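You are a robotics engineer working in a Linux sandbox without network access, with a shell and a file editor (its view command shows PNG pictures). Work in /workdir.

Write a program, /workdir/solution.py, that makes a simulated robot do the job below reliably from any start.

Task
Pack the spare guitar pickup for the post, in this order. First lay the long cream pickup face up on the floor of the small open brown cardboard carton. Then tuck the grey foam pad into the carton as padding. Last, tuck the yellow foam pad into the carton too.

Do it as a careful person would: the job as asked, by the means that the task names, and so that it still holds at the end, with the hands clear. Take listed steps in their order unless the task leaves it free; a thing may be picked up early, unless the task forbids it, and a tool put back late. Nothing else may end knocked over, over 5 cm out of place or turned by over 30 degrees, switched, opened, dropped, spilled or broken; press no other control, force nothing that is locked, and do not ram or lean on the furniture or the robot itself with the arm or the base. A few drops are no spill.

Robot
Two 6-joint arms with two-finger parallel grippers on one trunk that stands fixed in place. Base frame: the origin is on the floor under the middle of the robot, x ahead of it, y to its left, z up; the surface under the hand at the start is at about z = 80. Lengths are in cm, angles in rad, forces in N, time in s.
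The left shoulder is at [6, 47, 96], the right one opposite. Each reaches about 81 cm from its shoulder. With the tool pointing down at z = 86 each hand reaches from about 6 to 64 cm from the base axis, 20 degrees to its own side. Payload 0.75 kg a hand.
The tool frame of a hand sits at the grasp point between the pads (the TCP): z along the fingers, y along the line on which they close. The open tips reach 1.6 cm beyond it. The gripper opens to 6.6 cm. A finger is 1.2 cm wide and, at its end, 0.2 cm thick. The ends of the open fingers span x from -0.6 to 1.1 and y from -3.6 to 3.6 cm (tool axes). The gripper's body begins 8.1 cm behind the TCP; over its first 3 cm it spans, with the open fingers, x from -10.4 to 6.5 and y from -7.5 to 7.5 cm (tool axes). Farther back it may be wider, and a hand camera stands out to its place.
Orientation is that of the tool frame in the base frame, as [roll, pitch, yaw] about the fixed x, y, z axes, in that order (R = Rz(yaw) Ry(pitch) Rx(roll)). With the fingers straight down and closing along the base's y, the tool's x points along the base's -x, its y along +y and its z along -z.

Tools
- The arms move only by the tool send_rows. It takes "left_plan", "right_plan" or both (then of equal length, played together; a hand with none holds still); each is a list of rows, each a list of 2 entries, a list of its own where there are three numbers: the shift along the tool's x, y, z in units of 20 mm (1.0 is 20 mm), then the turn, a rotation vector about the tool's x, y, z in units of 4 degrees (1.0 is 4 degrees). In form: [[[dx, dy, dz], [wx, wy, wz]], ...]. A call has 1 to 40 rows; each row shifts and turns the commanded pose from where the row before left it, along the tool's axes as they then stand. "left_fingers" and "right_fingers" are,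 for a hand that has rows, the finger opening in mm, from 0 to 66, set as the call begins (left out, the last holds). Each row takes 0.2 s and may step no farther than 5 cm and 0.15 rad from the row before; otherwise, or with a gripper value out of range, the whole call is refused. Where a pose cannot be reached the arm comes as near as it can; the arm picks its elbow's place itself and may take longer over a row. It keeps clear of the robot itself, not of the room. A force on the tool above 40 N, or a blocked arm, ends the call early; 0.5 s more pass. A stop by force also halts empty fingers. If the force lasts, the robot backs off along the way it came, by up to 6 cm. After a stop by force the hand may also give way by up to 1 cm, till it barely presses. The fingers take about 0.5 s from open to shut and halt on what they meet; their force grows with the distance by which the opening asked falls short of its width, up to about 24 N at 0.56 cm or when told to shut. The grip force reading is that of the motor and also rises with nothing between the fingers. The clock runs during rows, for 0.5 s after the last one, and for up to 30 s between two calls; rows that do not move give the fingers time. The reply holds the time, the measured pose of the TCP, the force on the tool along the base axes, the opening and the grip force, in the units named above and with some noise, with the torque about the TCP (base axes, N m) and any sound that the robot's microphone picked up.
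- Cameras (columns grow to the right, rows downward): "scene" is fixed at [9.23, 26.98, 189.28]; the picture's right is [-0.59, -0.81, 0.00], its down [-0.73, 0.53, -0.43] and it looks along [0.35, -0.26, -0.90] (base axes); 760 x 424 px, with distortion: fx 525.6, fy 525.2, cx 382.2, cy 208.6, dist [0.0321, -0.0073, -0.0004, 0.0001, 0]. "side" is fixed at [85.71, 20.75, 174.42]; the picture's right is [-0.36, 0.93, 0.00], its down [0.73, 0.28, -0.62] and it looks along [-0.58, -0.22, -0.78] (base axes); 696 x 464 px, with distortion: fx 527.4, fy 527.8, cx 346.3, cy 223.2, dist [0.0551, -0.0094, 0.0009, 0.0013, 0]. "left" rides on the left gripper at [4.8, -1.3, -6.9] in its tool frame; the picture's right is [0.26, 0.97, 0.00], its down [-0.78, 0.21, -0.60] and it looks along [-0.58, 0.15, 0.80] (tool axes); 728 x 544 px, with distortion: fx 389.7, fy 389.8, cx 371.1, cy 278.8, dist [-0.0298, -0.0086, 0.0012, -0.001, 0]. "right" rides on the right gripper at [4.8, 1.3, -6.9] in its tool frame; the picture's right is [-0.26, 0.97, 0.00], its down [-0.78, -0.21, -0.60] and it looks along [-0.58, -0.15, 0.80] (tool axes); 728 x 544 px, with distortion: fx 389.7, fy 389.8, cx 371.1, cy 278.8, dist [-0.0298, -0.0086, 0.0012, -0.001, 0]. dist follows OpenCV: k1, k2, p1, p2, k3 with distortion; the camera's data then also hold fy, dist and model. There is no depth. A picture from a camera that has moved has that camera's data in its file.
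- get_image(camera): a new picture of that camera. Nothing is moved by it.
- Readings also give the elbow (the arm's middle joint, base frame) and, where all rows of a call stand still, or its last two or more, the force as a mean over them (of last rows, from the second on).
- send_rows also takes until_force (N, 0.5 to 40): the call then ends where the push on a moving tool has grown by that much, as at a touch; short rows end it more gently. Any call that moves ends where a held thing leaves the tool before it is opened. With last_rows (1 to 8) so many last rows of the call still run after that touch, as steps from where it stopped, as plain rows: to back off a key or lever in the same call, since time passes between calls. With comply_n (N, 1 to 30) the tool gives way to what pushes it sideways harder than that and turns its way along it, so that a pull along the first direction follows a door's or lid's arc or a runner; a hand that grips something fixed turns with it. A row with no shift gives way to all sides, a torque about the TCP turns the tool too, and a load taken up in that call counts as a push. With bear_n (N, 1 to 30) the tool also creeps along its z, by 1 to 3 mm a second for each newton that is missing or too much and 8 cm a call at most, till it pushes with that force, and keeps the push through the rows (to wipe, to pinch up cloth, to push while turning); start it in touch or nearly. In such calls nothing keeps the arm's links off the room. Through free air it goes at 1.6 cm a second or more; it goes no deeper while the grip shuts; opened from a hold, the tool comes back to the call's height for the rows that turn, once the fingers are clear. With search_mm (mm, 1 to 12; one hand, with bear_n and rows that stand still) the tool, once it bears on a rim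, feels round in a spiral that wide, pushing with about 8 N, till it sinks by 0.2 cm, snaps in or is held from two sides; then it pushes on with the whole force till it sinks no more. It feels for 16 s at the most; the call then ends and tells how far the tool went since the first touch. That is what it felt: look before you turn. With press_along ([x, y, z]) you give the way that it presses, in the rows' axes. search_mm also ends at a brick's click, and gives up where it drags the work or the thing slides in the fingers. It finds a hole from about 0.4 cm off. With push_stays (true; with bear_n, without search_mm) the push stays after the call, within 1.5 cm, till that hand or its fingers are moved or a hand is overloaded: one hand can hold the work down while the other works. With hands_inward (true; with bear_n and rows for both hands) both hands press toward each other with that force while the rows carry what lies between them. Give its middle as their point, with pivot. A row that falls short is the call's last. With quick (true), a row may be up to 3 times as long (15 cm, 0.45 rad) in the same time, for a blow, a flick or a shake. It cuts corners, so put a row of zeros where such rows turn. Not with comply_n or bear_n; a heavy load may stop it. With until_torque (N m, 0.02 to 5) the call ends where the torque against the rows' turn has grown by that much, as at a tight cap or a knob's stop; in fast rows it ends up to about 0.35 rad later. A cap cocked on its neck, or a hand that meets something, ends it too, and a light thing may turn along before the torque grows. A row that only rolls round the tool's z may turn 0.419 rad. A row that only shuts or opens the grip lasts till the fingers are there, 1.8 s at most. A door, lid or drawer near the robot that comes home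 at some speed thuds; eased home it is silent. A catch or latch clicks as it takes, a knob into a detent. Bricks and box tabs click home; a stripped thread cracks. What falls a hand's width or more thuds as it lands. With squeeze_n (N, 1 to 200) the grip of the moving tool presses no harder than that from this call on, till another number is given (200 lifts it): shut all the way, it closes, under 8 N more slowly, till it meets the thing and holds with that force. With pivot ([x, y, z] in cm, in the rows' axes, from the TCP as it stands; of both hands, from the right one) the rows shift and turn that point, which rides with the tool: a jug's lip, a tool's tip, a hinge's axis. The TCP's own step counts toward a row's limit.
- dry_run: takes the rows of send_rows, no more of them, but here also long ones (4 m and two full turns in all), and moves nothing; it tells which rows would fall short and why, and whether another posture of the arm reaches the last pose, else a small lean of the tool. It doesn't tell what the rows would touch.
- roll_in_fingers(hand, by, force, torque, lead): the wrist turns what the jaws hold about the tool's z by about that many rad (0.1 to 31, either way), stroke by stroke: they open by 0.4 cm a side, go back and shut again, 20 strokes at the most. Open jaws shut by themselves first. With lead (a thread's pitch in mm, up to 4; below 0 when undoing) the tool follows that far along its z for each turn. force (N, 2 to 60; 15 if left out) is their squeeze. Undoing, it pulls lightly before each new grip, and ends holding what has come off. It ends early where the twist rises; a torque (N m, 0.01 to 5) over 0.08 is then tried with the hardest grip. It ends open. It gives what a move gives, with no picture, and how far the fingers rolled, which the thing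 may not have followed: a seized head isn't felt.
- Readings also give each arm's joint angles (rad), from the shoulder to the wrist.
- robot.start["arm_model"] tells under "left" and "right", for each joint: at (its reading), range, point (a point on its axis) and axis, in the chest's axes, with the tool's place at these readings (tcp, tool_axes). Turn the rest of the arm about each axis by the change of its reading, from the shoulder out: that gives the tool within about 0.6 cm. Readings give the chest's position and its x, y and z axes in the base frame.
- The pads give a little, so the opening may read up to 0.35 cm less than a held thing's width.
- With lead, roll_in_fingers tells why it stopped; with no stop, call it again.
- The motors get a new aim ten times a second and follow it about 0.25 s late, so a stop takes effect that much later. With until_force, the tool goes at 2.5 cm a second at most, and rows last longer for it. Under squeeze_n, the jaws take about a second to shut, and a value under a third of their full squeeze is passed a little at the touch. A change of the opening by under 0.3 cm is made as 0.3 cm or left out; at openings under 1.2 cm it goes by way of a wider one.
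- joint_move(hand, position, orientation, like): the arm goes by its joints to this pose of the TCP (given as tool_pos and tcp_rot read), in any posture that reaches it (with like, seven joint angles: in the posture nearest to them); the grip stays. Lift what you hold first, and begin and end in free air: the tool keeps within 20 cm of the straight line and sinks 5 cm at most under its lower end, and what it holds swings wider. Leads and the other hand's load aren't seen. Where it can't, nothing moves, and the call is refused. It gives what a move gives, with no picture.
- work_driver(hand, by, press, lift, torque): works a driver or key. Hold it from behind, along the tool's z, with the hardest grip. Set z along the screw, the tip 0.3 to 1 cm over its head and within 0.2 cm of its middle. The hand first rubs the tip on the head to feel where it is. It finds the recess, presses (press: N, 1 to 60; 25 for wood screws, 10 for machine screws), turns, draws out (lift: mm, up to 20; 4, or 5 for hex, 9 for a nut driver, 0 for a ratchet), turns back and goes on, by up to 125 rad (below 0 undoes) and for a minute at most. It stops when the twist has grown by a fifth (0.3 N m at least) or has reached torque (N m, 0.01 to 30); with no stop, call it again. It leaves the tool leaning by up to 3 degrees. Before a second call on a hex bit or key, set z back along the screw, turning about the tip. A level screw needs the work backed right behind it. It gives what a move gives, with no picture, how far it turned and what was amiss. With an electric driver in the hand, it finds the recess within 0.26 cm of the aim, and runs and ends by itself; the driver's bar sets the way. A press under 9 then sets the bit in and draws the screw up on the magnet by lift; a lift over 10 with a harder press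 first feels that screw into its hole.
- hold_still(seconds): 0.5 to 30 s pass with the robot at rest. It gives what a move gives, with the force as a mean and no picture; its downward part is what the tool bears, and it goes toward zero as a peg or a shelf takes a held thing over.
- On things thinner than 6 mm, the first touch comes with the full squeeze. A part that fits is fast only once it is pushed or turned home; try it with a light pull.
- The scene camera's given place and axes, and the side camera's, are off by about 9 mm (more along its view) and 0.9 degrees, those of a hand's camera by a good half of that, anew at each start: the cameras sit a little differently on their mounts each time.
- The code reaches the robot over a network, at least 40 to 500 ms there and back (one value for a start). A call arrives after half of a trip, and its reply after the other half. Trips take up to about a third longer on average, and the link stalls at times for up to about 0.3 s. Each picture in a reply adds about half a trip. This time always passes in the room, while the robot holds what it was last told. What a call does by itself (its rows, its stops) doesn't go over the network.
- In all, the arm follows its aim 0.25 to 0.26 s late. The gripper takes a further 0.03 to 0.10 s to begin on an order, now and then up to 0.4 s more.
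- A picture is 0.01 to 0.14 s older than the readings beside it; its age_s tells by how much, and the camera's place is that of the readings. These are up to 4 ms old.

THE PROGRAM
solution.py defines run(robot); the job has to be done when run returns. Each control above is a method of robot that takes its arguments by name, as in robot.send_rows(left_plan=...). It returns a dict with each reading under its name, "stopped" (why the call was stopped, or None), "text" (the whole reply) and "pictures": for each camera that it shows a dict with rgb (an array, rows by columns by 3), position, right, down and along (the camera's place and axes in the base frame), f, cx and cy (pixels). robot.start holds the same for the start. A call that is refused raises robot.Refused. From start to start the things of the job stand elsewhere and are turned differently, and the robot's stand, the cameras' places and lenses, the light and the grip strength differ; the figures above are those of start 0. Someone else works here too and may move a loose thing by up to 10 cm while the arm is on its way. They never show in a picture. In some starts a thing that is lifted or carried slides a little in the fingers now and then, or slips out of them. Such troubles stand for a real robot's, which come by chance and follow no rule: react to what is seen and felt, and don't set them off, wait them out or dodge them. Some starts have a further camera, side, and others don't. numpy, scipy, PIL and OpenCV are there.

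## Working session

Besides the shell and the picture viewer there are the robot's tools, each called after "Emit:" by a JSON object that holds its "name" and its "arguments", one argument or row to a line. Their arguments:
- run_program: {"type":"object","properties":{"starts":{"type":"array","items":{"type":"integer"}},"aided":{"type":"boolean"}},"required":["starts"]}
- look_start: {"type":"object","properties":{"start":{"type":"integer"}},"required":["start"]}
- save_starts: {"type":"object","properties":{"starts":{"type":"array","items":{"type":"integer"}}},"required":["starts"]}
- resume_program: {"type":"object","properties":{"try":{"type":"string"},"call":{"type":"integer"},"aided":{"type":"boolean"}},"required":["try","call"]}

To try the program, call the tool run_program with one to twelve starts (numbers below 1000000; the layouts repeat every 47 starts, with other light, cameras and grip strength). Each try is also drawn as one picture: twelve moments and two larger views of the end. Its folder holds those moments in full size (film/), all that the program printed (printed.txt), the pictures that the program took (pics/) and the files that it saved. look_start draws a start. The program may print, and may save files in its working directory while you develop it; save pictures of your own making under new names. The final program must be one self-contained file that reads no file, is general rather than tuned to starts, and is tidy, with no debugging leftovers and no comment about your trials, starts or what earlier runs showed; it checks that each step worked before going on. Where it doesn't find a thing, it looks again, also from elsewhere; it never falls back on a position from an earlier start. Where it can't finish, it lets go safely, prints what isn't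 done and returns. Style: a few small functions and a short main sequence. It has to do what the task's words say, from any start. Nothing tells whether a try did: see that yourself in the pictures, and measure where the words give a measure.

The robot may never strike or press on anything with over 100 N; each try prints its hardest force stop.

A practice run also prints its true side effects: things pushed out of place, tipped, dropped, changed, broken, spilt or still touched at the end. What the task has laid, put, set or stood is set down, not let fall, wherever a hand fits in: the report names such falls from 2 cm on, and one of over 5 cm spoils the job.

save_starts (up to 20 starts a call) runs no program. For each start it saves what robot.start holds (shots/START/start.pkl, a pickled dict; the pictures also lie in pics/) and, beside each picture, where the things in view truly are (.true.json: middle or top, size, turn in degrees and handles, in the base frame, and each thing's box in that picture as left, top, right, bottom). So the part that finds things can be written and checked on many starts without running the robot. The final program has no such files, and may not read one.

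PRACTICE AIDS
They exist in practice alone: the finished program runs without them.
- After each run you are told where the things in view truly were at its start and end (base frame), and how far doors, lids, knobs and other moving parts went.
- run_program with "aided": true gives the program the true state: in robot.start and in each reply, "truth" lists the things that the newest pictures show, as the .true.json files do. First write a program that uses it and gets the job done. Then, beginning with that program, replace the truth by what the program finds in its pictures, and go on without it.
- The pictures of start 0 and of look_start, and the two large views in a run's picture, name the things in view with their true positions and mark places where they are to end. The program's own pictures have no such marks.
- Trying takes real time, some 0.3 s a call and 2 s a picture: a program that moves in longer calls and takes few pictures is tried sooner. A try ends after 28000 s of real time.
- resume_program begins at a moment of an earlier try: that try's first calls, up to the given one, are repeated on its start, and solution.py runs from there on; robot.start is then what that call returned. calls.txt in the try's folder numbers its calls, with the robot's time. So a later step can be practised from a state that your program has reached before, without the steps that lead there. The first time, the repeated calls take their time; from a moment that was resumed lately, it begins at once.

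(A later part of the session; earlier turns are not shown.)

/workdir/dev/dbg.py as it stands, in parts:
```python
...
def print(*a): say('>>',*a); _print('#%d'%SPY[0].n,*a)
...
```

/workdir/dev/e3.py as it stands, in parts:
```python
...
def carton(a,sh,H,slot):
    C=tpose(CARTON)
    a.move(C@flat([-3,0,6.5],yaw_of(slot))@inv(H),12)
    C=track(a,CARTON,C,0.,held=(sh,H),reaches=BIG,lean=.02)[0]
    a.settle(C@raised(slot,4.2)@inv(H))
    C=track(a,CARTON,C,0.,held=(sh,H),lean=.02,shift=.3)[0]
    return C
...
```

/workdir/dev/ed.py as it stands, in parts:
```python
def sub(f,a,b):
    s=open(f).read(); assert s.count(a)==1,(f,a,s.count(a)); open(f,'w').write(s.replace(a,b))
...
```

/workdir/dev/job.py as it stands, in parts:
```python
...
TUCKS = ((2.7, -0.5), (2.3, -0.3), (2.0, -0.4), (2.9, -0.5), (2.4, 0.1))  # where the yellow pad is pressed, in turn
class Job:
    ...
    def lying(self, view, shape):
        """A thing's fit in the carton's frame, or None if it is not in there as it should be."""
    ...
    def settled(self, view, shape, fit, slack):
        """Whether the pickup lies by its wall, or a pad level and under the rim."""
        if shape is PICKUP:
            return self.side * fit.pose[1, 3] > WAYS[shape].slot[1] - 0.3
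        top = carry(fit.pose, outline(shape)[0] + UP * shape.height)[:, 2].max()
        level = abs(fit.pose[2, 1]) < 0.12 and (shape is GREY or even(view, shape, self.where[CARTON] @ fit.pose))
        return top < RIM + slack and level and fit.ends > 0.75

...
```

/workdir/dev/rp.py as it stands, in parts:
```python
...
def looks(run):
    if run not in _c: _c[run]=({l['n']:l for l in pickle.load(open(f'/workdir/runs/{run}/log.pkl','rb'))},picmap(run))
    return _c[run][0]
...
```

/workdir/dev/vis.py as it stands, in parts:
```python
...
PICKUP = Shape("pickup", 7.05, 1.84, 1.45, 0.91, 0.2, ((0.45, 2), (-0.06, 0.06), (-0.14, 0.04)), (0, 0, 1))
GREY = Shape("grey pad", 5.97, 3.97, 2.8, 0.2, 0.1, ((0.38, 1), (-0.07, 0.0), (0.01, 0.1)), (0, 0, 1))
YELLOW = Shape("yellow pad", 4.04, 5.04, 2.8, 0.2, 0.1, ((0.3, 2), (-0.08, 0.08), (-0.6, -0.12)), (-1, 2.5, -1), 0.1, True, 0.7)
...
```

```bash
cd /workdir/dev; ls; cat job.py
```

```text
arm.py
col.py
dbg.py
e1.py
e2.py
e3.py
ed.py
final.sh
find.py
fing.py
fr.py
geo.py
holds.py
job.py
kin.py
lay.py
lg.py
lib0.py
mk.sh
mont.py
old
p1.py
p2.py
p3.py
pics.py
res.py
rp.py
s2.py
summ.py
t1.py
t10.py
t11.py
t12.py
t13.py
t14.py
t15.py
t16.py
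t17.py
t18.py
t19.py
t2.py
t20.py
t21.py
t22.py
t23.py
t24.py
t25.py
t26.py
t27.py
t28.py
t29.py
t3.py
t30.py
t4.py
t5.py
t6.py
t7.py
t8.py
t9.py
vis.py
x1.py
x10.py
x2.py
x3.py
x4.py
x5.py
x6.py
x7.py
x8.py
x9.py
xlib.py
y1.py


# ---------------------------------------------------------------- the job

FLOOR, RIM, INSIDE = 0.4, 3.6, 6.6  # the carton's floor and rim over the bench, and its inner width
FLARE = 0.39  # the angle at which a finger's back widens from its tip

# tips: their height over the thing's foot; open, shut: openings round it and on it; roll: lean toward the pickup's side;
# entry, slot: where it passes the rim and where it ends, along the carton and across toward the pickup's side;
# release: where, across and up, upright fingers have room to let go of a pad.
Way = namedtuple("Way", "tips open shut roll entry slot release", defaults=[0.0, None, None, None])
WAYS = {PICKUP: Way(0.5, 3.4, 1.5, 0.0, (-0.5, 0.2), (-1.1, 2.25)),
        GREY: Way(1.7, 5.5, 3.0, 0.0, (-1.7, -0.5), (-2.3, -0.9), (-0.3, 2.6)),
        YELLOW: Way(1.8, 6.6, 3.6, 0.25, (3.0, -0.5), (3.2, -1.0), (-0.55, 3.15)),
        ON_SIDE: Way(0.7, 3.2, 1.2),
        FACE_DOWN: Way(0.65, 3.4, 1.5)}
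ORDER = (PICKUP, GREY, YELLOW)
TUCKS = ((2.7, -0.5), (2.3, -0.3), (2.0, -0.4), (2.9, -0.5), (2.4, 0.1))  # where the yellow pad is pressed, in turn


class Job:
    """The two arms, where things were last seen, and the steps of the packing."""

    def __init__(self, robot):
        self.robot = robot
        self.arms = [Arm(robot, side) for side in ("left", "right")]
        self.packer, self.side = self.arms[0], 1  # the arm that fills the carton; the pickup's side of it, along its y
        self.where, self.last = {}, {}  # where each thing is taken to be, and where it was last seen from near
        self.form = {shape: shape for shape in (CARTON, *ORDER)}  # which way up each thing lies
        self.resting = {}  # where things were seen to lie, in the carton's frame
        self.mistaken = []  # (thing, place) where a near look did not find it
        self.handled, self.fallen, self.packed = set(), set(), set()

    # ------------------------------------------------------------ looking

    def overview(self):
        """Pictures of the fixed cameras with both arms out of the way."""
        for arm in self.arms:
            arm.park()
        cameras = [name for name in ("scene", "side") if name in self.robot.start["pictures"]]
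        return [View(self.robot.get_image(camera=name)["pictures"][name]) for name in cameras]

    def lookout(self, place):
        """A picture of the bench around a place, from high above."""
        arm = self.arms[int(place[1] < 0)]
        arm.go(flat([*place, BENCH], arm.bearing(pose([*place, 0]))), [-7, 0, 20], (0, 0))
        view = arm.look()
        arm.park()
        return view

    def lookouts(self, shapes):
        """Pictures of the bench, set by set, from ever new places."""
        yield self.overview() + [self.lookout(self.last[shape][:2, 3]) for shape in shapes if shape in self.last]
        for y in (20, 40, 4):
            yield [self.lookout((40, y)), self.lookout((40, -y))]

    def forms(self, shape):
        """The ways in which a thing may lie."""
        return (PICKUP, ON_SIDE, FACE_DOWN) if shape is PICKUP and shape in self.handled else (shape,)

    def credit(self, shape, T):
        """What speaks for a place (the thing was near it) and against it (it was far off, ruled out or taken)."""
        near = min(1, (20 - apart(T, self.last[shape])) / 8) if shape in self.last else 0
        ruled_out = sum(other is shape and apart(T, place) < 4 for other, place in self.mistaken)
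        taken = any(apart(T, place) < 4 for other, place in self.where.items() if other is not shape)
        return 0.3 * (near - ruled_out - taken)

    def search(self, shapes):
        """Finds roughly where things lie."""
        for views in self.lookouts(shapes):
            found = [(score, shape, T) for shape in shapes for form in self.forms(shape)[::2] for view in views
                     for score, T in candidates(view, form) if score > 0.3]
            while found:
                score, shape, T = max(found, key=lambda one: one[0] + self.credit(*one[1:]))
                if score + self.credit(shape, T) > 0.5:
                    self.where[shape] = aligned(T, self.last.get(shape, T))
                found = [one for one in found if one[1] is not shape]
            shapes = [shape for shape in shapes if shape not in self.where]
            if not shapes:
                return
        raise Trouble(f"the {shapes[0].name} is nowhere to be seen")

    def approach(self, arm, shape, tips, lean, slack, **options):
        """Takes the fingertips to a point by a thing, again and again until a look finds the thing unmoved."""
        wide = tips[2] > 8
        for _ in range(5):
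            frame = self.where[shape]
            if tips[2] < 6 and length(carry(frame, tips) - carry(arm.at, TIP)) > 5:
                arm.rise(7)
            arm.go(frame, tips, lean, **options)
            view = self.look(arm)
            for pad in self.where.keys() & {GREY, YELLOW} if shape is PICKUP and shape in self.handled else ():
                cover(view, pad, self.where[pad], 1.0)
            steady = not wide or shape is CARTON and (arm.held or GREY in self.handled and arm.levelled)
            tipped = self.form[shape] is not shape
            bounds = dict(need=0.55 if tipped or shape is CARTON else 0.65, tint=0 if steady else 0.3,
                          lean=0.015 if steady and not tipped else 0.06)
            fit = recognise(view, self.forms(shape) if wide else [self.form[shape]], frame, **bounds)
            if fit is None:
                if wide and not arm.held:
                    self.mistaken.append((shape, self.where.pop(shape)))
                raise Trouble(f"the {shape.name} is not where it was")
            clear = shape is CARTON and not steady and fit.seen > 0.7 and min(fit.ends, fit.sides) > 0.85
            T = self.where[shape] = aligned(arm.level(view, fit.pose) if clear else fit.pose, frame)
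            self.form[shape] = fit.shape
            if apart(frame, T) < slack and abs(yaw_of(inv(frame) @ T)) < 0.2:
                self.last[shape] = T
                return view
        raise Trouble(f"the {shape.name} does not lie still")

    def look(self, arm):
        """A picture from a hand, with what it holds checked and blanked out."""
        view, shape = arm.look(), arm.held
        if shape:
            if not arm.gripping:
                raise Trouble(f"the {shape.name} is not in the fingers")
            note_hold(arm, view)
            fit = fit_shape(view, shape, arm.at @ arm.in_hand, (30, 20, 12, 7, 4), lean=0.15, lift=1.0, shift=1.0)
            if self.form[shape] is PICKUP and min(fit.ends, fit.sides) > 0.8:
                arm.in_hand[:3, 3] = (inv(arm.at) @ fit.pose)[:3, 3] * [1, 0, 1]
            cover(view, shape, arm.at @ arm.in_hand, 1.4 if shape is PICKUP else 0.4)
        return view

    # ------------------------------------------------------------ planning

    def use(self, arm):
        """Gets the other arm out of the way."""
        for other in self.arms:
            if other is not arm:
                other.park()

    def slot(self, place, height):
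        """A point in the carton's frame, from a place along it and across toward the pickup's side."""
        return np.array([place[0], self.side * place[1], height])

    def plan(self):
        """Chooses the packing arm and, while the carton is empty, which way round it is filled."""
        options = []
        for arm in self.arms:
            for yaw in (0,) if self.packed else (0, np.pi):
                frame = self.where[CARTON] @ flat([0, 0, 0], yaw)
                cost = np.mean([arm.lean(frame, [u, 0, 7])[0] for u in (-2, 3)])
                cost += 0.02 * sum(min(arm.best_grip(self.where[s], 0)[0], 10) for s in ORDER if s in self.where)
                options.append((cost if arm is self.packer and not yaw else 1.1 * cost + 0.1, arm, frame))
        _, self.packer, self.where[CARTON] = min(options, key=lambda option: option[0])
        if not self.packed:
            self.side = 1 if carry(inv(self.where[CARTON]), self.packer.chain.shoulder)[1] > 0 else -1

    def lean_for(self, shape, pitch=0.0, roll=0.0):
        """The lean with which the packing hand reaches a thing's place in the carton."""
        return self.packer.lean(self.where[CARTON], self.slot(WAYS[shape].entry, 7), (pitch, self.side * roll))[1]

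    def survey(self, shape):
        """Looks into the carton with the packing arm's empty hand."""
        if CARTON not in self.where:
            self.search([CARTON])
        for _ in range(3):
            self.plan()
            arm, frame = self.packer, self.where[CARTON]
            self.use(arm)
            lean = self.lean_for(shape)
            view = self.approach(arm, CARTON, vantage(lean), lean, 1.2, opening=WIDE)
            self.plan()
            if self.packer is arm and abs(yaw_of(inv(frame) @ self.where[CARTON])) < 1.5:
                return view
        raise Trouble("no arm gets a good look at the carton")

    def room(self):
        """For every place on the map, how much bare bench there is around it."""
        bare = np.zeros(MAP.shape[:2])
        for view in self.overview():
            _, T = candidates(view, CARTON)[0]
            if apart(T, self.where[CARTON]) < 5:
                view.place[:2, 3] += self.where[CARTON][:2, 3] - T[:2, 3]
            plain = cv2.medianBlur(from_above(view, likeness(view, PLAIN), 0), 5) > 0.5
            bare += np.where(plain, 1, -2) * (from_above(view, np.ones(view.hidden.shape), 0) > 0.5)
        return cv2.distanceTransform((bare > 0).astype(np.uint8), cv2.DIST_L2, 5) * CELL

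    def spot(self, arm, lean, pitch, room):
        """A bare place where one arm can set a thing down and the packing arm takes it easily."""
        options = []
        for place, free in zip(MAP[::6, ::6].reshape(-1, 2), room[::6, ::6].ravel()):
            if free > 3.5 and 25 < place[0] < 50 and apart(flat([*place, 0], 0), pose(arm.chain.shoulder)) < 64:
                for turned in (-0.6, 0, 0.6, np.pi - 0.6, np.pi, np.pi + 0.6):
                    T = flat([*place, BENCH], self.packer.bearing(pose([*place, 0])) + turned)
                    cost = 4 * arm.lean(T, UP * 7, lean)[0] + self.packer.best_grip(T, pitch)[0]
                    options.append((cost + 0.6 * max(7 - free, 0) ** 2 + 0.01 * apart(T, arm.at), T))
        if not options:
            raise Trouble("there is no bare place on the bench")
        return min(options, key=lambda option: option[0])[1]

    # ------------------------------------------------------------ handling

    def wall(self, T):
        """Where, along a thing's y, the carton's nearest wall stands beside it, and whether the thing is in the carton."""
        walls = carry(inv(T) @ self.where[CARTON], outline(CARTON)[0])
        inside = (abs(carry(inv(self.where[CARTON]), T[:3, 3])[:2]) < [CARTON.length / 2, CARTON.width / 2]).all()
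        return min(walls[abs(walls[:, 0]) < 1.5, 1], key=abs, default=NEVER), inside

    def drag(self, arm, lean, way):
        """Slides the pickup sideways with the shut fingertips on its top."""
        top = self.form[PICKUP].height
        for y, height in ((0, top + 1.5), (0, top + 0.5), (0, top - 0.45), (way, top - 0.45)):
            arm.go(self.where[PICKUP], [0, y, height], lean, opening=0, touching=height < top)
        arm.rise(7)
        arm.fingers(WIDE)
        self.where[PICKUP] = self.where[PICKUP] @ pose([0, 0.7 * way, 0])

    def line_up(self, arm, shape, pitch):
        """Brings the open fingers to just over a thing, with room beside it; returns the last view and the lean."""
        for drags_left in (2, 1, 0):
            way = WAYS[self.form[shape]]
            _, lean, self.where[shape] = arm.best_grip(self.where[shape], pitch)
            high, low = (UP * way.tips + backward(lean) * (height - way.tips) for height in (7, 4.3))
            self.approach(arm, shape, high, lean, 0.9)
            view = self.approach(arm, shape, low, lean, 0.6, opening=way.open)
            wall, inside = self.wall(self.where[shape])
            lacking = (1.7 if inside else way.open / 2 + 1.3) - abs(wall)
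            if lacking < 0 or shape is not PICKUP or not drags_left:
                return view, lean
            self.drag(arm, lean, -np.sign(wall) * (lacking + 1.0))

    def lift(self, arm, shape, foot, lean):
        """Shuts the fingers on a thing whose foot is at a point of the tool frame, and lifts it clear."""
        arm.held, arm.in_hand = shape, pose(foot * [1, 0, 1], hand(np.eye(4), [0, 0, 0], (lean[0], 0))[:3, :3].T)
        arm.taken = self.where[shape], lean
        self.handled.add(shape)
        arm.fingers(WAYS[self.form[shape]].shut)
        note_hold(arm, arm.look())
        arm.rise(WAYS[shape].tips + 5.5)
        self.look(arm)

    def pick_up(self, arm, shape, pitch):
        """Takes a thing that lies upright; returns the pitch of the grip."""
        tips, lean = UP * WAYS[shape].tips, self.line_up(arm, shape, pitch)[1]
        arm.go(self.where[shape], tips, lean, within=0.45)
        fit = recognise(arm.look(), [shape], self.where[shape], need=0.4, tint=0, radius=0, lean=0.015)
        if fit is None or length(carry(inv(fit.pose) @ arm.at, TIP) - tips) > 0.85:
            raise Trouble(f"the {shape.name} is not between the fingers")
        self.lift(arm, shape, (inv(arm.at) @ fit.pose)[:3, 3], lean)
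        return lean[0]

    def carrying(self, arm, point, lean):
        """Where the fingertips are when the held thing's foot is at a point."""
        return point + hand(np.eye(4), [0, 0, 0], lean)[:3, :3] @ (TIP - arm.in_hand[:3, 3])

    def set_down(self, arm, T, lean):
        """Sets the held thing on the bench and draws the fingers off it, toward the side to which they lean."""
        shape = arm.held
        for height in (5.5, 1.2, -0.1):
            arm.go(T, self.carrying(arm, UP * height, lean), lean, touching=height < 1)
        arm.held, self.where[shape] = None, T
        arm.fingers(WAYS[shape].open)
        note_pic(arm)
        if abs(lean[1]) > 0.5:
            arm.go(T, [0, 2.2 * np.sign(lean[1]), 2.0], lean, touching=True)
        arm.rise(8)

    def pinch(self, arm, lean):
        """Takes the pickup with the hand leaning as asked or, in the carton, away from the nearer wall."""
        frame, way = self.where[PICKUP], WAYS[self.form[PICKUP]]
        wall, inside = self.wall(frame)
        frame[2, 3], opening, aside = BENCH, way.open, 0.0
        if inside:
            frame[2, 3], opening = BENCH + FLOOR / 2, 2.8
            aside = -np.sign(wall) * np.clip(0.12 * (CARTON.width / 2 - abs(wall)), 0, 0.25)
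            lean = (lean[0], 1.2 * aside)
        lean = arm.lean(frame, UP * 7, lean)[1]
        for height in (3.9, 3.1, 2.1):
            arm.go(frame, [0, aside, height], lean, opening=opening)
        if carry(inv(frame) @ arm.at, TIP)[2] > 2.7:
            raise Trouble("a finger is blocked on its way down to the pickup")
        arm.go(frame, [0, aside, way.tips], lean, touching=True)
        self.lift(arm, PICKUP, TIP + (way.tips + 0.2) * UP, lean)
        return lean[0]

    def roll_over(self, arm, pitch, room):
        """Gives the tipped pickup a quarter turn toward its base: takes it leaning one way, sets it down leaning the other."""
        view, lean = self.line_up(arm, PICKUP, 0)
        frame, form = self.where[PICKUP], self.form[PICKUP]
        easier = min((1, -1), key=lambda side: arm.lean(frame, UP * 7, (lean[0], -0.44 * side))[0])
        side = base_side(view, frame) if form is ON_SIDE else easier
        lean = (self.pinch(arm, (lean[0], -0.44 * side)), 0.7 * side)
        self.set_down(arm, self.spot(arm, lean, pitch, room), lean)
        self.form[PICKUP] = PICKUP

    def fetch(self, shape):
        """Gets a thing into the packing hand, by way of another place on the bench if it lies badly for that hand."""
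        pitch, limit = self.lean_for(shape)[0], 2.0
        for _ in range(9):
            if shape not in self.where:
                self.search([shape])
            costs = {arm: arm.best_grip(self.where[shape], pitch if arm is self.packer else 0)[0] for arm in self.arms}
            direct = costs[self.packer] < limit and self.form[shape] is shape
            arm = self.packer if direct else min(costs, key=costs.get)
            room = None if direct else self.room()
            self.use(arm)
            _, lean, self.where[shape] = arm.best_grip(self.where[shape], pitch if direct else 0)
            self.approach(arm, shape, vantage(lean), lean, 2.0, opening=WIDE)
            if direct:
                if self.form[shape] is shape and arm.best_grip(self.where[shape], pitch)[0] < limit + 2:
                    return self.pick_up(arm, shape, pitch)
            elif self.form[shape] is not shape:
                self.roll_over(arm, pitch, room)
            else:
                lean, limit = (self.pick_up(arm, shape, 0), 0), 30.0
                self.set_down(arm, self.spot(arm, lean, pitch, room), lean)
        raise Trouble(f"the {shape.name} cannot be brought within reach")

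    def hover(self, arm, place, lean):
        """Brings the held thing to just over a place in the carton; False if the carton is not under it."""
        for height, beyond, slack in ((RIM + 2.2, 0.9 * (arm.held is YELLOW), 1.3), (RIM + 0.9, 0, 0.6)):
            frame, foot = self.where[CARTON], self.slot((place[0] + beyond, place[1]), height)
            arm.go(frame, self.carrying(arm, foot, lean), lean, within=height - RIM - 0.3)
            view = self.look(arm)
            fit = fit_shape(view, CARTON, frame, (28, 20, 12, 7, 4), lean=0.02, lift=0.3, shift=0.4)
            note_fit("hover", CARTON, fit)
            if fit.sides < 0.6 or apart(fit.pose, frame) > slack:
                return False
            self.where[CARTON] = aligned(fit.pose, frame)
            if arm.held is YELLOW:
                self.sight_on(view, GREY)
        return True

    def sight_on(self, view, shape):
        """Corrects the carton's place along its length by the end of a thing in it, for when its own ends are hidden."""
        frame, resting = self.where[CARTON], self.resting[shape]
        fit = fit_shape(view, shape, frame @ resting, (40, 28, 20, 12, 7, 4), lean=0.02, lift=0.15, shift=0.8)
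        note_fit("sight", shape, fit._replace(pose=inv(frame @ resting) @ fit.pose))
        if min(fit.ends, fit.sides) > 0.7:
            self.where[CARTON] = frame @ pose([(inv(frame) @ fit.pose - resting)[0, 3], 0, 0])

    def put_in(self, shape, pitch):
        """Lowers the held thing into the carton and lets go of it."""
        arm, (roll, entry, slot, release) = self.packer, WAYS[shape][-4:]
        lean = self.lean_for(shape, pitch, roll)
        if shape is PICKUP:
            entry = (entry[0], entry[1] - 3.2 * np.tan(self.side * lean[1]))
            slot = (slot[0], entry[1] + 0.3)
        if not self.hover(arm, entry, lean):
            self.approach(arm, CARTON, vantage(lean, 9 * np.sign(arm.mount[1, 3]), 12), lean, 1.2)
            if not self.hover(arm, entry, lean):
                raise Trouble("the carton has shifted")
        frame = self.where[CARTON]
        arm.go(frame, self.carrying(arm, self.slot(entry, RIM - 0.9), lean), lean)
        arm.go(frame, self.carrying(arm, self.slot(slot, 2.25), lean), lean, touching=shape is not PICKUP)
        tips = self.carrying(arm, self.slot(slot, FLOOR + 0.05), lean)
        if release:
            tips[2] = release[1] + 1.5 * abs(lean[1])
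        arm.go(frame, tips, lean, touching=True)
        note_pic(arm)
        if release:
            tips[1] = self.side * release[0] - lean[1]
        self.let_go(arm, frame, tips, lean)
        del self.where[shape]
        self.packed.add(shape)
        self.fallen.discard(shape)

    def let_go(self, arm, frame, tips, lean):
        """Opens the fingers and eases them before they rise: pressing on both walls, they would take the carton along."""
        width, arm.held = arm.held.width, None
        for _ in range(4):
            arm.go(frame, tips, lean, opening=width + 0.95, touching=True)
            note_pic(arm)
            free = arm.opening > width + 0.6
            arm.fingers(arm.opening - 0.35)
            tips = tips + backward(lean) * (6 - tips[2] if free else 0.6)
            arm.go(frame, tips, lean, touching=True)
            note_pic(arm)
            if free:
                return
        raise Trouble("the fingers are caught in the carton")

    # ------------------------------------------------------------ in the carton

    def lying(self, view, shape):
        """A thing's fit in the carton's frame, or None if it is not in there as it should be."""
        frame = self.where[CARTON]
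        guess = frame @ pose(self.slot(WAYS[shape].slot, FLOOR))
        bounds = dict(radius=3, lean=0.2, shift=0.7) if shape is YELLOW else dict(radius=8, lean=0.1)
        fit = recognise(view, [form._replace(solid=False) for form in self.forms(shape)], guess, need=0.4, lift=0.8, **bounds)
        note_lying(shape, fit, fit and inv(frame) @ fit.pose)
        if fit is None or fit.shape.name != shape.name:
            return None
        T = inv(frame) @ fit.pose
        fallen = shape is PICKUP and (tilt_of(T) > 0.35 or abs(T[2, 3] - FLOOR) > 1.3)
        return None if fallen or abs(T[0, 3]) > 4.5 or abs(T[1, 3]) > 2.8 else fit._replace(pose=T)

    def settled(self, view, shape, fit, slack):
        """Whether the pickup lies by its wall, or a pad level and under the rim."""
        if shape is PICKUP:
            return self.side * fit.pose[1, 3] > WAYS[shape].slot[1] - 0.3
        top = carry(fit.pose, outline(shape)[0] + UP * shape.height)[:, 2].max()
        level = abs(fit.pose[2, 1]) < 0.12 and (shape is GREY or even(view, shape, self.where[CARTON] @ fit.pose))
        return top < RIM + slack and level and fit.ends > 0.75

    def lay_again(self, T):
        """Takes the pickup up where it fell into the carton and lays it down properly."""
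        self.where[PICKUP], self.form[PICKUP] = self.where[CARTON] @ aligned(T, np.eye(4)), PICKUP
        lean = self.line_up(self.packer, PICKUP, self.lean_for(PICKUP)[0])[1]
        self.put_in(PICKUP, self.pinch(self.packer, lean))

    def spread(self, T):
        """Slides the pickup against its wall by opening the fingers between it and the wall opposite."""
        arm, frame, lean = self.packer, self.where[CARTON], self.lean_for(PICKUP)
        roll = self.side * lean[1]
        height, drop = 1.0 + abs(np.sin(roll)), 1.5 * np.sin(roll)
        behind = 0.2 + (RIM - height - drop) * max(np.tan(FLARE - roll), 0) / np.cos(lean[0])
        ahead = 0.2 + (FLOOR + PICKUP.height - height + drop) * np.tan(FLARE + roll) / np.cos(lean[0])
        low, high = behind - INSIDE / 2, WAYS[PICKUP].slot[1] - PICKUP.width / 2 - ahead
        start = (T[0, 3] + 0.7 + np.tan(lean[0]), min(self.side * T[1, 3] - PICKUP.width / 2 - ahead - 0.4, (low + high) / 2))
        arm.go(frame, self.slot(start, 4.5), lean, opening=0)
        arm.go(frame, self.slot(start, height), lean, within=0.6)
        arm.go(frame, self.slot((start[0], (low + high) / 2), height), lean, touching=True)
        arm.fingers((high - low) / np.cos(roll) + 0.15)
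        note_pic(arm)
        arm.fingers(1.4)
        arm.rise(7)

    def press(self, shape, fit, count):
        """Tucks a pad down with both fingertips level, by the end of the pickup and toward its higher side."""
        place = self.slot(TUCKS[count] if shape is YELLOW else WAYS[shape].slot, 0)
        if fit and (count or shape is GREY):
            place[1] = np.clip(place[1] + 3 * fit.pose[2, 1], -1.2, 1.2)
        arm, frame = self.packer, self.where[CARTON] @ pose(place)
        if arm.lean(frame, UP * 6.5)[1][1]:
            frame = flat(frame[:3, 3], arm.bearing(frame))
        lean = arm.lean(frame, UP * 6.5)[1]
        for height in (6.5, 4.5, 1.5):
            arm.go(frame, UP * height, lean, opening=2.4, touching=height < 2)
        note_pic(arm)
        arm.rise(7)

    # ------------------------------------------------------------ the steps

    def recover(self):
        """Sets down what a hand still holds, notes where a lost thing fell and lifts the hands."""
        for arm in self.arms:
            if arm.held and arm.gripping:
                arm.rise(8)
                self.set_down(arm, *arm.taken)
            elif arm.held:
                self.where[arm.held] = self.last[arm.held] = flat([*arm.at[:2, 3], BENCH], yaw_of(arm.at @ arm.in_hand))
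                self.fallen.add(arm.held)
                arm.held = None
            if not arm.parked:
                arm.rise(8)

    def attempt(self, step, tries):
        """Repeats a step until it reports that it is done, tidying up after each trouble."""
        troubled = False
        for _ in range(tries):
            try:
                if troubled:
                    self.recover()
                troubled = False
                if step():
                    return True
            except Trouble as trouble:
                print("Trying again:", trouble)
                troubled = True
        return False

    def advance(self, shape, looks):
        """Looks into the carton and does what a thing still needs; True once it is seen to lie in its place."""
        view, count = self.survey(shape), len(looks)
        fit = self.lying(view, shape) if shape in self.handled else None
        askew = shape is not PICKUP and shape in self.packed and (count < 2 or any(looks[-2:]))
        if fit is None and not askew:
            self.put_in(shape, self.fetch(shape))
            looks.clear()
            return False
        self.packed.add(shape)
        self.resting[shape] = fit and fit.pose
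        dropped = shape is PICKUP and shape in self.fallen and count < 3
        if fit and not dropped and self.settled(view, shape, fit, 0.3 * np.clip(count, 1, 3)):
            return True
        if fit and count >= len(TUCKS):
            print(f"The {shape.name} is in the carton, but will not settle any further.")
            return True
        looks.append(fit)
        if dropped:
            self.lay_again(fit.pose)
        elif shape is PICKUP:
            self.spread(fit.pose)
        else:
            self.press(shape, fit, count % len(TUCKS))
        return False

    def pack(self, shape):
        looks = []
        return self.attempt(lambda: self.advance(shape, looks), 14)

    def withdraw(self):
        """Leaves both hands empty and clear of the bench."""
        self.recover()
        for arm in self.arms:
            arm.park()
        return True


def run(robot):
    job = Job(robot)
    job.attempt(lambda: job.search([CARTON, *ORDER]), 1)
    for number, shape in enumerate(ORDER):
        if not job.pack(shape):
            print("Not done, still to go into the carton:", ", ".join(left.name for left in ORDER[number:]))
            break
    job.attempt(job.withdraw, 3)
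```

```bash
cd /workdir/dev; cat arm.py; cat mk.sh final.sh
```

```text
TIP = np.array([0.34, 0.0, 1.6])  # the point between the fingertips, in tool axes
WIDE = 6.6  # the full opening
NEVER = 1000.0  # the cost of a pose out of reach
STRAIGHT = 0.55  # the elbow's angle under which an arm counts as straight
FOLDED = [0.0, -0.5, 0.0, 2.2, 0.0, 1.5, 0.0]  # the joint readings of an arm that is drawn in


def hand(frame, tips, lean):
    """Tool pose with the fingertips at a point of a frame, leaning toward the camera's side and the frame's y."""
    return frame @ pose(tips, turn([-lean[1], 0, 0]) @ turn([0, -lean[0], 0]) @ DOWN) @ pose(-TIP)


def backward(lean):
    """The way back along the fingers, per unit of height."""
    axis = hand(np.eye(4), [0, 0, 0], lean)[:3, 2]
    return axis / axis[2]


def vantage(lean, aside=0.0, distance=9.0):
    """Where the fingertips stand, from a thing on the bench, for the hand's camera to see all of it."""
    tips = 2 * UP + hand(np.eye(4), [0, 0, 0], lean)[:3, :3] @ [2.5, aside, -distance]
    return tips + backward(lean) * max(8.5 - tips[2], 0)


# The leans, as (pitch, roll), that a hand may take, and where each puts the wrist as seen from the fingertips.
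LEANS = np.radians([(pitch, roll) for pitch in range(0, 41, 2) for roll in range(-40, 41, 2)])
WRISTS = np.array([carry(hand(np.eye(4), [0, 0, 0], lean), [0, 0, -20]) for lean in LEANS])


class Arm:
    """One arm, steered by its readings and by what its camera shows."""

    def __init__(self, robot, side):
        self.robot, self.side = robot, side
        self.chain = Chain(robot.start, side)
        self.droop = np.zeros(3)  # how far the hand truly leans from its reading
        self.reach = 58.2  # the farthest that the wrist goes from the shoulder
        self.lag = np.array([[-3, -20, -5, -3, -3, -3], [3, 3, 5, 3, 3, 3]]) / 1000  # per joint, turning down and up
        self.held = self.in_hand = self.taken = None  # the thing held, its pose in the tool frame and where it came from
        self.parked = self.calibrated = self.levelled = False
        self.read(robot.start)
        self.command = self.reading
        self.mount = inv(self.reading) @ View(robot.start["pictures"][side]).place

    def read(self, reply):
        axes = Rotation.from_euler("xyz", reply[self.side + "_tcp_rot"]).as_matrix()
        self.reading = pose(reply[self.side + "_tool_pos"], axes)
        self.joints = self.chain.inverse(self.reading, np.array(reply[self.side + "_joint angles"])[JOINTS])
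        self.opening = reply[self.side + "_opening"]
        self.gripping = self.opening > 1 and reply[self.side + "_gripper_force"] > 0.55

    def bearing(self, T):
        """The direction of a place from the shoulder."""
        d = T[:3, 3] - self.chain.shoulder
        return np.arctan2(d[1], d[0])

    def bend(self, T):
        """The turn from the orientation read to the true one, which swings round with the waist."""
        return turn(turn(UP * self.bearing(T)) @ self.droop)

    @property
    def at(self):
        """The tool's pose, corrected for droop."""
        return pose(self.reading[:3, 3], self.bend(self.reading) @ self.reading[:3, :3])

    def lean(self, frame, tips, wanted=(0, 0)):
        """The lean nearest to a wanted one with which the fingertips reach a point, and what it costs."""
        out, wrists = carry(frame, tips) - self.chain.shoulder, WRISTS @ frame[:3, :3].T @ self.bend(frame)
        far = np.linalg.norm(out + wrists, axis=1) > self.reach
        # A hand in line with the forearm cannot be steered; near the bench, the forearm slants by about this much.
        slant = 0.57 + (length(out[:2]) - 20) ** 2 / 4500
        in_line = wrists @ turn(np.cross(out, UP) * slant / length(out[:2])) @ UP > np.cos(0.27) * length(wrists[0])
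        twist = abs(wrapped(yaw_of(frame) - self.bearing(frame)))
        costs = (((LEANS - wanted) / [0.2, 0.12]) ** 2).sum(1) + 0.1 * twist ** 2 + NEVER * (far | in_line | (twist > 2.7))
        return costs.min(), LEANS[costs.argmin()]

    def best_grip(self, T, pitch):
        """Cost, lean and frame for taking a thing from the better of its two ends."""
        frames = [T, T @ flat([0, 0, 0], np.pi)]
        options = [(*self.lean(frame, UP * 7, (pitch, 0)), frame) for frame in frames]
        return min(options, key=lambda option: option[0])

    def split(self, T):
        """An orientation as a lean and a yaw, the yaw within the wrist's range about the arm's bearing."""
        axis = np.cross(-UP, T[:3, 2])
        lean = axis * np.arccos(np.clip(-T[2, 2], -1, 1)) / max(length(axis), 1e-9)
        return np.r_[lean, wrapped(yaw_of(turn(-lean) @ T[:3, :3] @ DOWN) - self.bearing(T)) + self.bearing(T)]

    def between(self, A, B, share):
        x = self.split(A) * (1 - share) + self.split(B) * share
        return pose(A[:3, 3] * (1 - share) + B[:3, 3] * share, turn(x[:3]) @ turn(UP * x[3]) @ DOWN)

    def order(self, control, command, **arguments):
        """Calls a control that takes the commanded pose to a new one, and checks that the hand has followed."""
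        self.parked = False
        try:
            reply = control(**arguments)
        except self.robot.Refused as refusal:
            raise Trouble(f"the {self.side} arm's move was refused: {refusal}") from refusal
        self.read(reply)
        halt = reply["stopped"] or "out of reach" in reply["text"] and "it cannot go any further"
        self.command = self.reading if halt else command
        if halt:
            # In a stretched arm the joints' friction alone can pass for a collision.
            self.reach -= 1.0 * (STRAIGHT < self.joints[2] < 0.9)
            raise Trouble(f"the {self.side} arm stopped: {halt}")
        if length(self.reading[:3, 3] - command[:3, 3]) > 6:
            raise Trouble(f"the {self.side} hand is held back")

    def send(self, command, speed, opening=None, rest=1):
        """Runs the commanded pose along a line."""
        sweep = length(self.split(command) - self.split(self.command))
        count = int(max(length(command[:3, 3] - self.command[:3, 3]) / (0.2 * speed), sweep / 0.11)) + 1
        path = [self.between(self.command, command, k / count) for k in range(count + 1)] + [command] * rest
        fingers = {} if opening is None else {self.side + "_fingers": float(np.clip(10 * opening, 0, 66))}
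        for first in range(0, len(path) - 1, 40):
            part = path[first:first + 41]
            steps = [inv(a) @ b for a, b in zip(part, part[1:])]
            rows = [[(s[:3, 3] / 2).tolist(), (np.degrees(turn_of(s)) / 4).tolist()] for s in steps]
            self.order(self.robot.send_rows, part[-1], **{self.side + "_plan": rows}, **fingers)

    def fold(self, goal):
        """Goes to a pose by the joints, since a nearly straight arm cannot follow a line."""
        angles = Rotation.from_matrix(goal[:3, :3]).as_euler("xyz").tolist()
        self.order(self.robot.joint_move, goal, hand=self.side, position=goal[:3, 3].tolist(), orientation=angles, like=FOLDED)

    def move(self, goal, opening=None, touching=False):
        """Goes to a pose, leading each joint by the lag that friction gave it in that direction before."""
        goal = pose(goal[:3, 3], self.bend(goal).T @ goal[:3, :3])
        near = length(goal[:3, 3] - self.reading[:3, 3]) < 9 and length(self.split(goal) - self.split(self.reading)) < 0.4
        before = self.joints
        for share in () if near else (0.3, 0.6, 0.9):
            before = self.chain.inverse(self.between(self.reading, goal, share), before)
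        target = self.chain.inverse(goal, before)
        way, moving = (target > before).astype(int), abs(target - before) > 0.001
        strain = self.chain.inverse(self.command, self.joints) - self.joints
        aim = target + np.where(moving, self.lag[way, range(6)], strain)
        q0 = self.joints
        self.send(self.chain.forward(aim)[0], 3 if touching else 6 if near else 15, opening)
        MOVES.append((self.side, q0, before, target, aim, self.joints, near, touching, self.held is not None, self.reading[:3, 3], self.chain.forward(self.joints)[1]))
        if near and not touching:
            self.lag[way[moving], np.flatnonzero(moving)] = (aim - self.joints)[moving].clip(-0.06, 0.06)

    def go(self, frame, tips, lean, within=np.inf, **options):
        """Brings the fingertips to a point of a frame, leaning further where the reach asks for it."""
        cost, lean = self.lean(frame, tips, lean)
        if cost >= NEVER:
            raise Trouble(f"the {self.side} arm cannot reach far enough")
        self.move(hand(frame, tips, lean), **options)
        for _ in range(2):
            if length(carry(self.at, TIP) - carry(frame, tips)) > within:
                self.move(hand(frame, tips + 1.5 * backward(lean), lean))
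                self.move(hand(frame, tips, lean), **options)

    def rise(self, height, **options):
        """Lifts the fingertips straight up to a height over the bench."""
        self.move(pose(UP * max(BENCH + height - carry(self.at, TIP)[2], 0)) @ self.at, **options)

    def fingers(self, opening):
        self.send(self.command, 1.0, opening, rest=2)

    def park(self):
        """Takes the open hand up and to its own side, out of the fixed cameras' way."""
        if not self.parked:
            sign = np.sign(self.chain.shoulder[1])
            if carry(self.at, TIP)[2] < BENCH + 7:
                self.rise(8)
            place = flat(self.chain.shoulder * [1, 1, 0] + [18, 3 * sign, BENCH], -0.45 * sign)
            if self.joints[2] < STRAIGHT:
                self.fold(hand(place, [0, 0, 20], (0, 0)))
            self.go(place, [0, 0, 20], (0, 0), opening=WIDE)
            self.parked = True

    def look(self):
        """A picture from the hand with the fingers blanked out; open fingers first calibrate the camera's mount."""
        picture = self.robot.get_image(camera=self.side)["pictures"][self.side]
        if not self.calibrated and self.opening > WIDE - 0.2:
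            mount, found = fit_mount(View(picture, self.mount), self.opening)
            if found > 0.7:
                self.mount, self.calibrated = mount, True
        view = View(picture, self.at @ self.mount)
        for sign in (1, -1):
            view.hide(carry(self.at, finger(FINGER_BODY, self.opening, sign)), 4)
        return view

    def level(self, view, T):
        """Corrects the hand's lean, and the view, by a thing that lies flat; returns that thing's pose as then seen."""
        in_hand = inv(self.at) @ T
        self.droop = self.droop + 0.8 * turn(-UP * self.bearing(self.reading)) @ np.cross(T[:3, 2], UP)
        view.place, self.levelled = self.at @ self.mount, True
        return self.at @ in_hand
cd /workdir/dev; cat vis.py find.py kin.py arm.py job.py $1 > ../solution.py; python3 -c "import sys; sys.path.insert(0,'..'); import solution"; wc -l ../solution.py
cd /workdir/dev; cat vis.py find.py kin.py arm.py job.py | grep -v '^ *note_\(hold\|fit\|pic\|lying\)(\|^ *q0 = self.joints$\|^ *MOVES.append' > ../solution.py
cd ..; python3 -c "import solution"; wc -l solution.py; grep -n "note_\|MOVES\|truth\|open(" solution.py; awk 'length>128 {print FILENAME":"FNR": "length}' solution.py; python3 -m pyflakes solution.py 2>/dev/null
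```

```bash
cd /workdir/dev; mkdir -p old/v14; cp vis.py find.py kin.py arm.py job.py old/v14/; cat ed.py; python3 - <<'EOF'
from ed import *
sub('job.py', '''    def settled(self, view, shape, fit, slack):
        """Whether the pickup lies by its wall, or a pad level and under the rim."""
        if shape is PICKUP:
''', '''    def settled(self, view, shape, fit, slack):
        """Whether the pickup lies by its wall, or a pad level and under the rim."""
        if fit is None:
            return False
        if shape is PICKUP:
''')
sub('job.py', '''        self.resting[shape] = fit and fit.pose
        dropped = shape is PICKUP and shape in self.fallen and count < 3
        if fit and not dropped and self.settled(view, shape, fit, 0.3 * np.clip(count, 1, 3)):
            return True
        if fit and count >= len(TUCKS):
            print(f"The {shape.name} is in the carton, but will not settle any further.")
            return True
        looks.append(fit)
        if dropped:
''', '''        self.resting[shape] = fit and fit.pose
        looks.append(fit)
        dropped, slack = shape is PICKUP and shape in self.fallen and count < 3, 0.3 * np.clip(count, 1, 3)
        if shape is YELLOW and self.settled(view, shape, fit, slack):
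            shape, fit = GREY, self.lying(view, GREY)  # tucking one pad in can raise the other
        if not dropped and self.settled(view, shape, fit, slack):
            return True
        if looks[-1] and count >= len(TUCKS):
            print(f"The {shape.name} will not settle any further in the carton.")
            return True
        if dropped:
''')
EOF
cat x9.py; cat x10.py; cat x3.py; sh mk.sh "dbg.py x10.py"
```

```text
def sub(f,a,b):
    s=open(f).read(); assert s.count(a)==1,(f,a,s.count(a)); open(f,'w').write(s.replace(a,b))
def between(f,a,b,new):
    s=open(f).read(); i=s.index(a); j=s.index(b,i) if b else len(s); open(f,'w').write(s[:i]+new+s[j:])

def ys(job):
    C=aligned(tpose(CARTON),job.where[CARTON]); t=TRUTH[NM[YELLOW.name]]; c=carry(inv(C),t['corners'])*[1,job.side,1]
    n=np.cross(c[2]-c[0],c[3]-c[1]); n=n/length(n)*np.sign(n[2]); e=sorted([length(c[1]-c[0]),length(c[2]-c[1])])
    return 'Y %s top %.1f n %s %.1fx%.1f G%s'%(carry(inv(C),t['centre'])*[1,job.side,1],t['top_z']-80,np.degrees(np.arcsin(n[:2])).round(),*e,carry(inv(C),TRUTH[NM[GREY.name]]['centre'])[:1])
WATCH=[False]; STEPS=False
_go=Arm.go
def _g(self,frame,tips,lean,*a,**k):
    _go(self,frame,tips,lean,*a,**k)
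    if WATCH[0]:
        job=JOB[0]; self.look(); C=aligned(tpose(CARTON),job.where[CARTON])
        say('STEP',carry(inv(job.where[CARTON])@self.at,TIP)*[1,job.side,1],'lean',np.round(lean,2),'o',self.opening,ys(job))
Arm.go=_g
_pi=Job.put_in
def _p(self,shape,pitch):
    WATCH[0]=STEPS and shape is YELLOW
    try: _pi(self,shape,pitch)
    finally: WATCH[0]=False
Job.put_in=_p
_ly=Job.lying
def _y(self,view,shape):
    f=_ly(self,view,shape)
    if shape is YELLOW: say('STEP look',ys(self),'|',fs(f),f and self.settled(view,shape,f,.3))
    return f
Job.lying=_y

def run(robot):
    S=_pk.load(open('/workdir/shots/105/start.pkl','rb')); now=dict(robot.start)
    sp=Spy(robot); sp.start={**S,**{k:v for k,v in now.items() if k!='pictures'}}; sp.start['arm_model']=S['arm_model']
    job=Job(sp); arm=job.packer=job.arms[1]
    for a in job.arms: a.parked=a is not arm; a.mount=Arm(type('R',(),{'start':S})(),a.side).mount
    job.last[PICKUP]=flat([*arm.at[:2,3],BENCH],np.radians(-66))
    try:
        job.search([CARTON,GREY,YELLOW])
        job.where[PICKUP]=job.last[PICKUP]; job.handled.add(PICKUP); job.fallen.add(PICKUP)
        for shape in ORDER: job.pack(shape)
        job.attempt(job.withdraw,3)
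    finally:
        _print('end t%.0f'%SPY[0].clock,JOB[0].packer.side,truth_line(JOB[0]))
        open('log.txt','w').write('\n'.join(LINES)); _pk.dump(LOG,open('log.pkl','wb')); _pk.dump(MOVES,open('moves.pkl','wb'))

DROPS=[3]; _put=Job.put_in
def _p(self,shape,pitch):
    if shape is PICKUP and DROPS[0]:
        DROPS[0]-=1; arm=self.packer; T=self.where[PICKUP]; s=np.sign(carry(inv(T),arm.chain.shoulder)[1])
        arm.move(hand(T,[0,0,11],(0,0))); arm.move(hand(T,[0,0,[8.5,7.5,8.5][DROPS[0]]],(0,s*np.radians([62,50,56][DROPS[0]]))))
        arm.fingers(3.4); arm.fingers(1.5); arm.move(hand(T,[0,0,11],(0,0))); arm.look(); t=TRUTH[NM['pickup']]; _print('#%d DROP'%SPY[0].n,t['centre'],t['tilt'])
        raise Trouble('fake')
    return _put(self,shape,pitch)
Job.put_in=_p
_ro=Job.roll_over
def _r(self,arm,*a):
    f=self.form[PICKUP].name[14:]; t0=TRUTH[NM['pickup']]['tilt']; _ro(self,arm,*a); arm.look(); t=TRUTH[NM['pickup']]; _print('#%d ROLL'%SPY[0].n,f,t0,'->',t['tilt'],t['centre'])
Job.roll_over=_r
_pack=Job.pack
Job.pack=lambda self,shape: _pack(self,shape) if shape is PICKUP else True
1205 ../solution.py
```

Emit:
{"name": "resume_program", "arguments": {
  "try": "040_start105",
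  "call": 19,
  "aided": true
}}

```text
start 105: the program ran to its end; ended at 288 s after 181 calls; force stops 0; side effects: none; picture: runs/043_start105/film.png
truly, at the start (base frame, cm): cream spare pickup middle [34.3, -38.8, 80.7], turned 117.0 degrees; screw box top [48.2, -10.4, 80.4], turned -62.0 degrees; grey foam cleaning pad middle [36.7, 0.6, 81.4]; open screw carton middle [48.2, -10.4, 81.8], turned -62.0 degrees; yellow foam wax applicator middle [44.1, -40.4, 81.4]; nine volt battery middle [31.5, -9.9, 80.8], turned -90.0 degrees; red test probe middle [64.5, 0.0, 80.6], turned -90.0 degrees; white index card middle [58.0, -24.0, 80.0], turned -90.0 degrees; black test probe middle [64.5, 8.0, 80.6], turned -90.0 degrees; third tuning peg middle [59.8, 21.7, 83.3], turned to 0.0 degrees (shut 0.0, open 360.0); third string post middle [62.9, 21.7, 85.7], turned to 0.0 degrees (shut 0.0, open 360.0)
truly, at the end (base frame, cm): cream spare pickup middle [46.9, -12.4, 81.1], turned -59.0 degrees; screw box top [48.4, -10.4, 80.4], turned -59.0 degrees; grey foam cleaning pad middle [50.2, -11.8, 81.8]; open screw carton middle [48.4, -10.4, 81.8], turned -59.0 degrees; yellow foam wax applicator middle [47.5, -7.3, 81.8]; rubber stamp middle [55.0, -56.0, 83.9], turned -90.0 degrees; ink pad lid middle [53.5, -66.5, 81.4], turned to -0.0 degrees (shut 0.0, open 115.0); black ink pad middle [53.7, -66.5, 80.6], turned -90.0 degrees
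truly, parts that move: third tuning peg turns from 0 (shut) to 360 (open) degrees: 0 at the start, 0 to 0 on the way, 0 at the end; third string post turns from 0 (shut) to 360 (open) degrees: 0 at the start, 0 to 0 on the way, 0 at the end; ink pad lid turns from 0 (shut) to 115 (open) degrees: -0 at the start, -0 to -0 on the way, -0 at the end; control plate tone knob turns from 0 (shut) to 300 (open) degrees: 0 at the start, 0 to 0 on the way, 0 at the end; control plate volume knob turns from 0 (shut) to 300 (open) degrees: 0 at the start, 0 to 0 on the way, 0 at the end; sixth string post turns from 0 (shut) to 360 (open) degrees: -0 at the start, -0 to -0 on the way, -0 at the end; second tuning peg turns from 0 (shut) to 360 (open) degrees: 0 at the start, 0 to 0 on the way, 0 at the end; second string post turns from 0 (shut) to 360 (open) degrees: 0 at the start, 0 to 0 on the way, 0 at the end
end t288 right TRUTH carton [ 48.4 -10.4] 121 z81.8 | pick [-0.94  2.32] z81.1 yaw-0 top81.9 0 | grey [-2.13 -0.82] z81.8 yaw-0 top83.2  | yell [ 3.12 -0.83] z81.8 yaw1 top83.3
```

```bash
cd /workdir/dev; sh mk.sh "dbg.py x3.py"
```

```text
1206 ../solution.py
```

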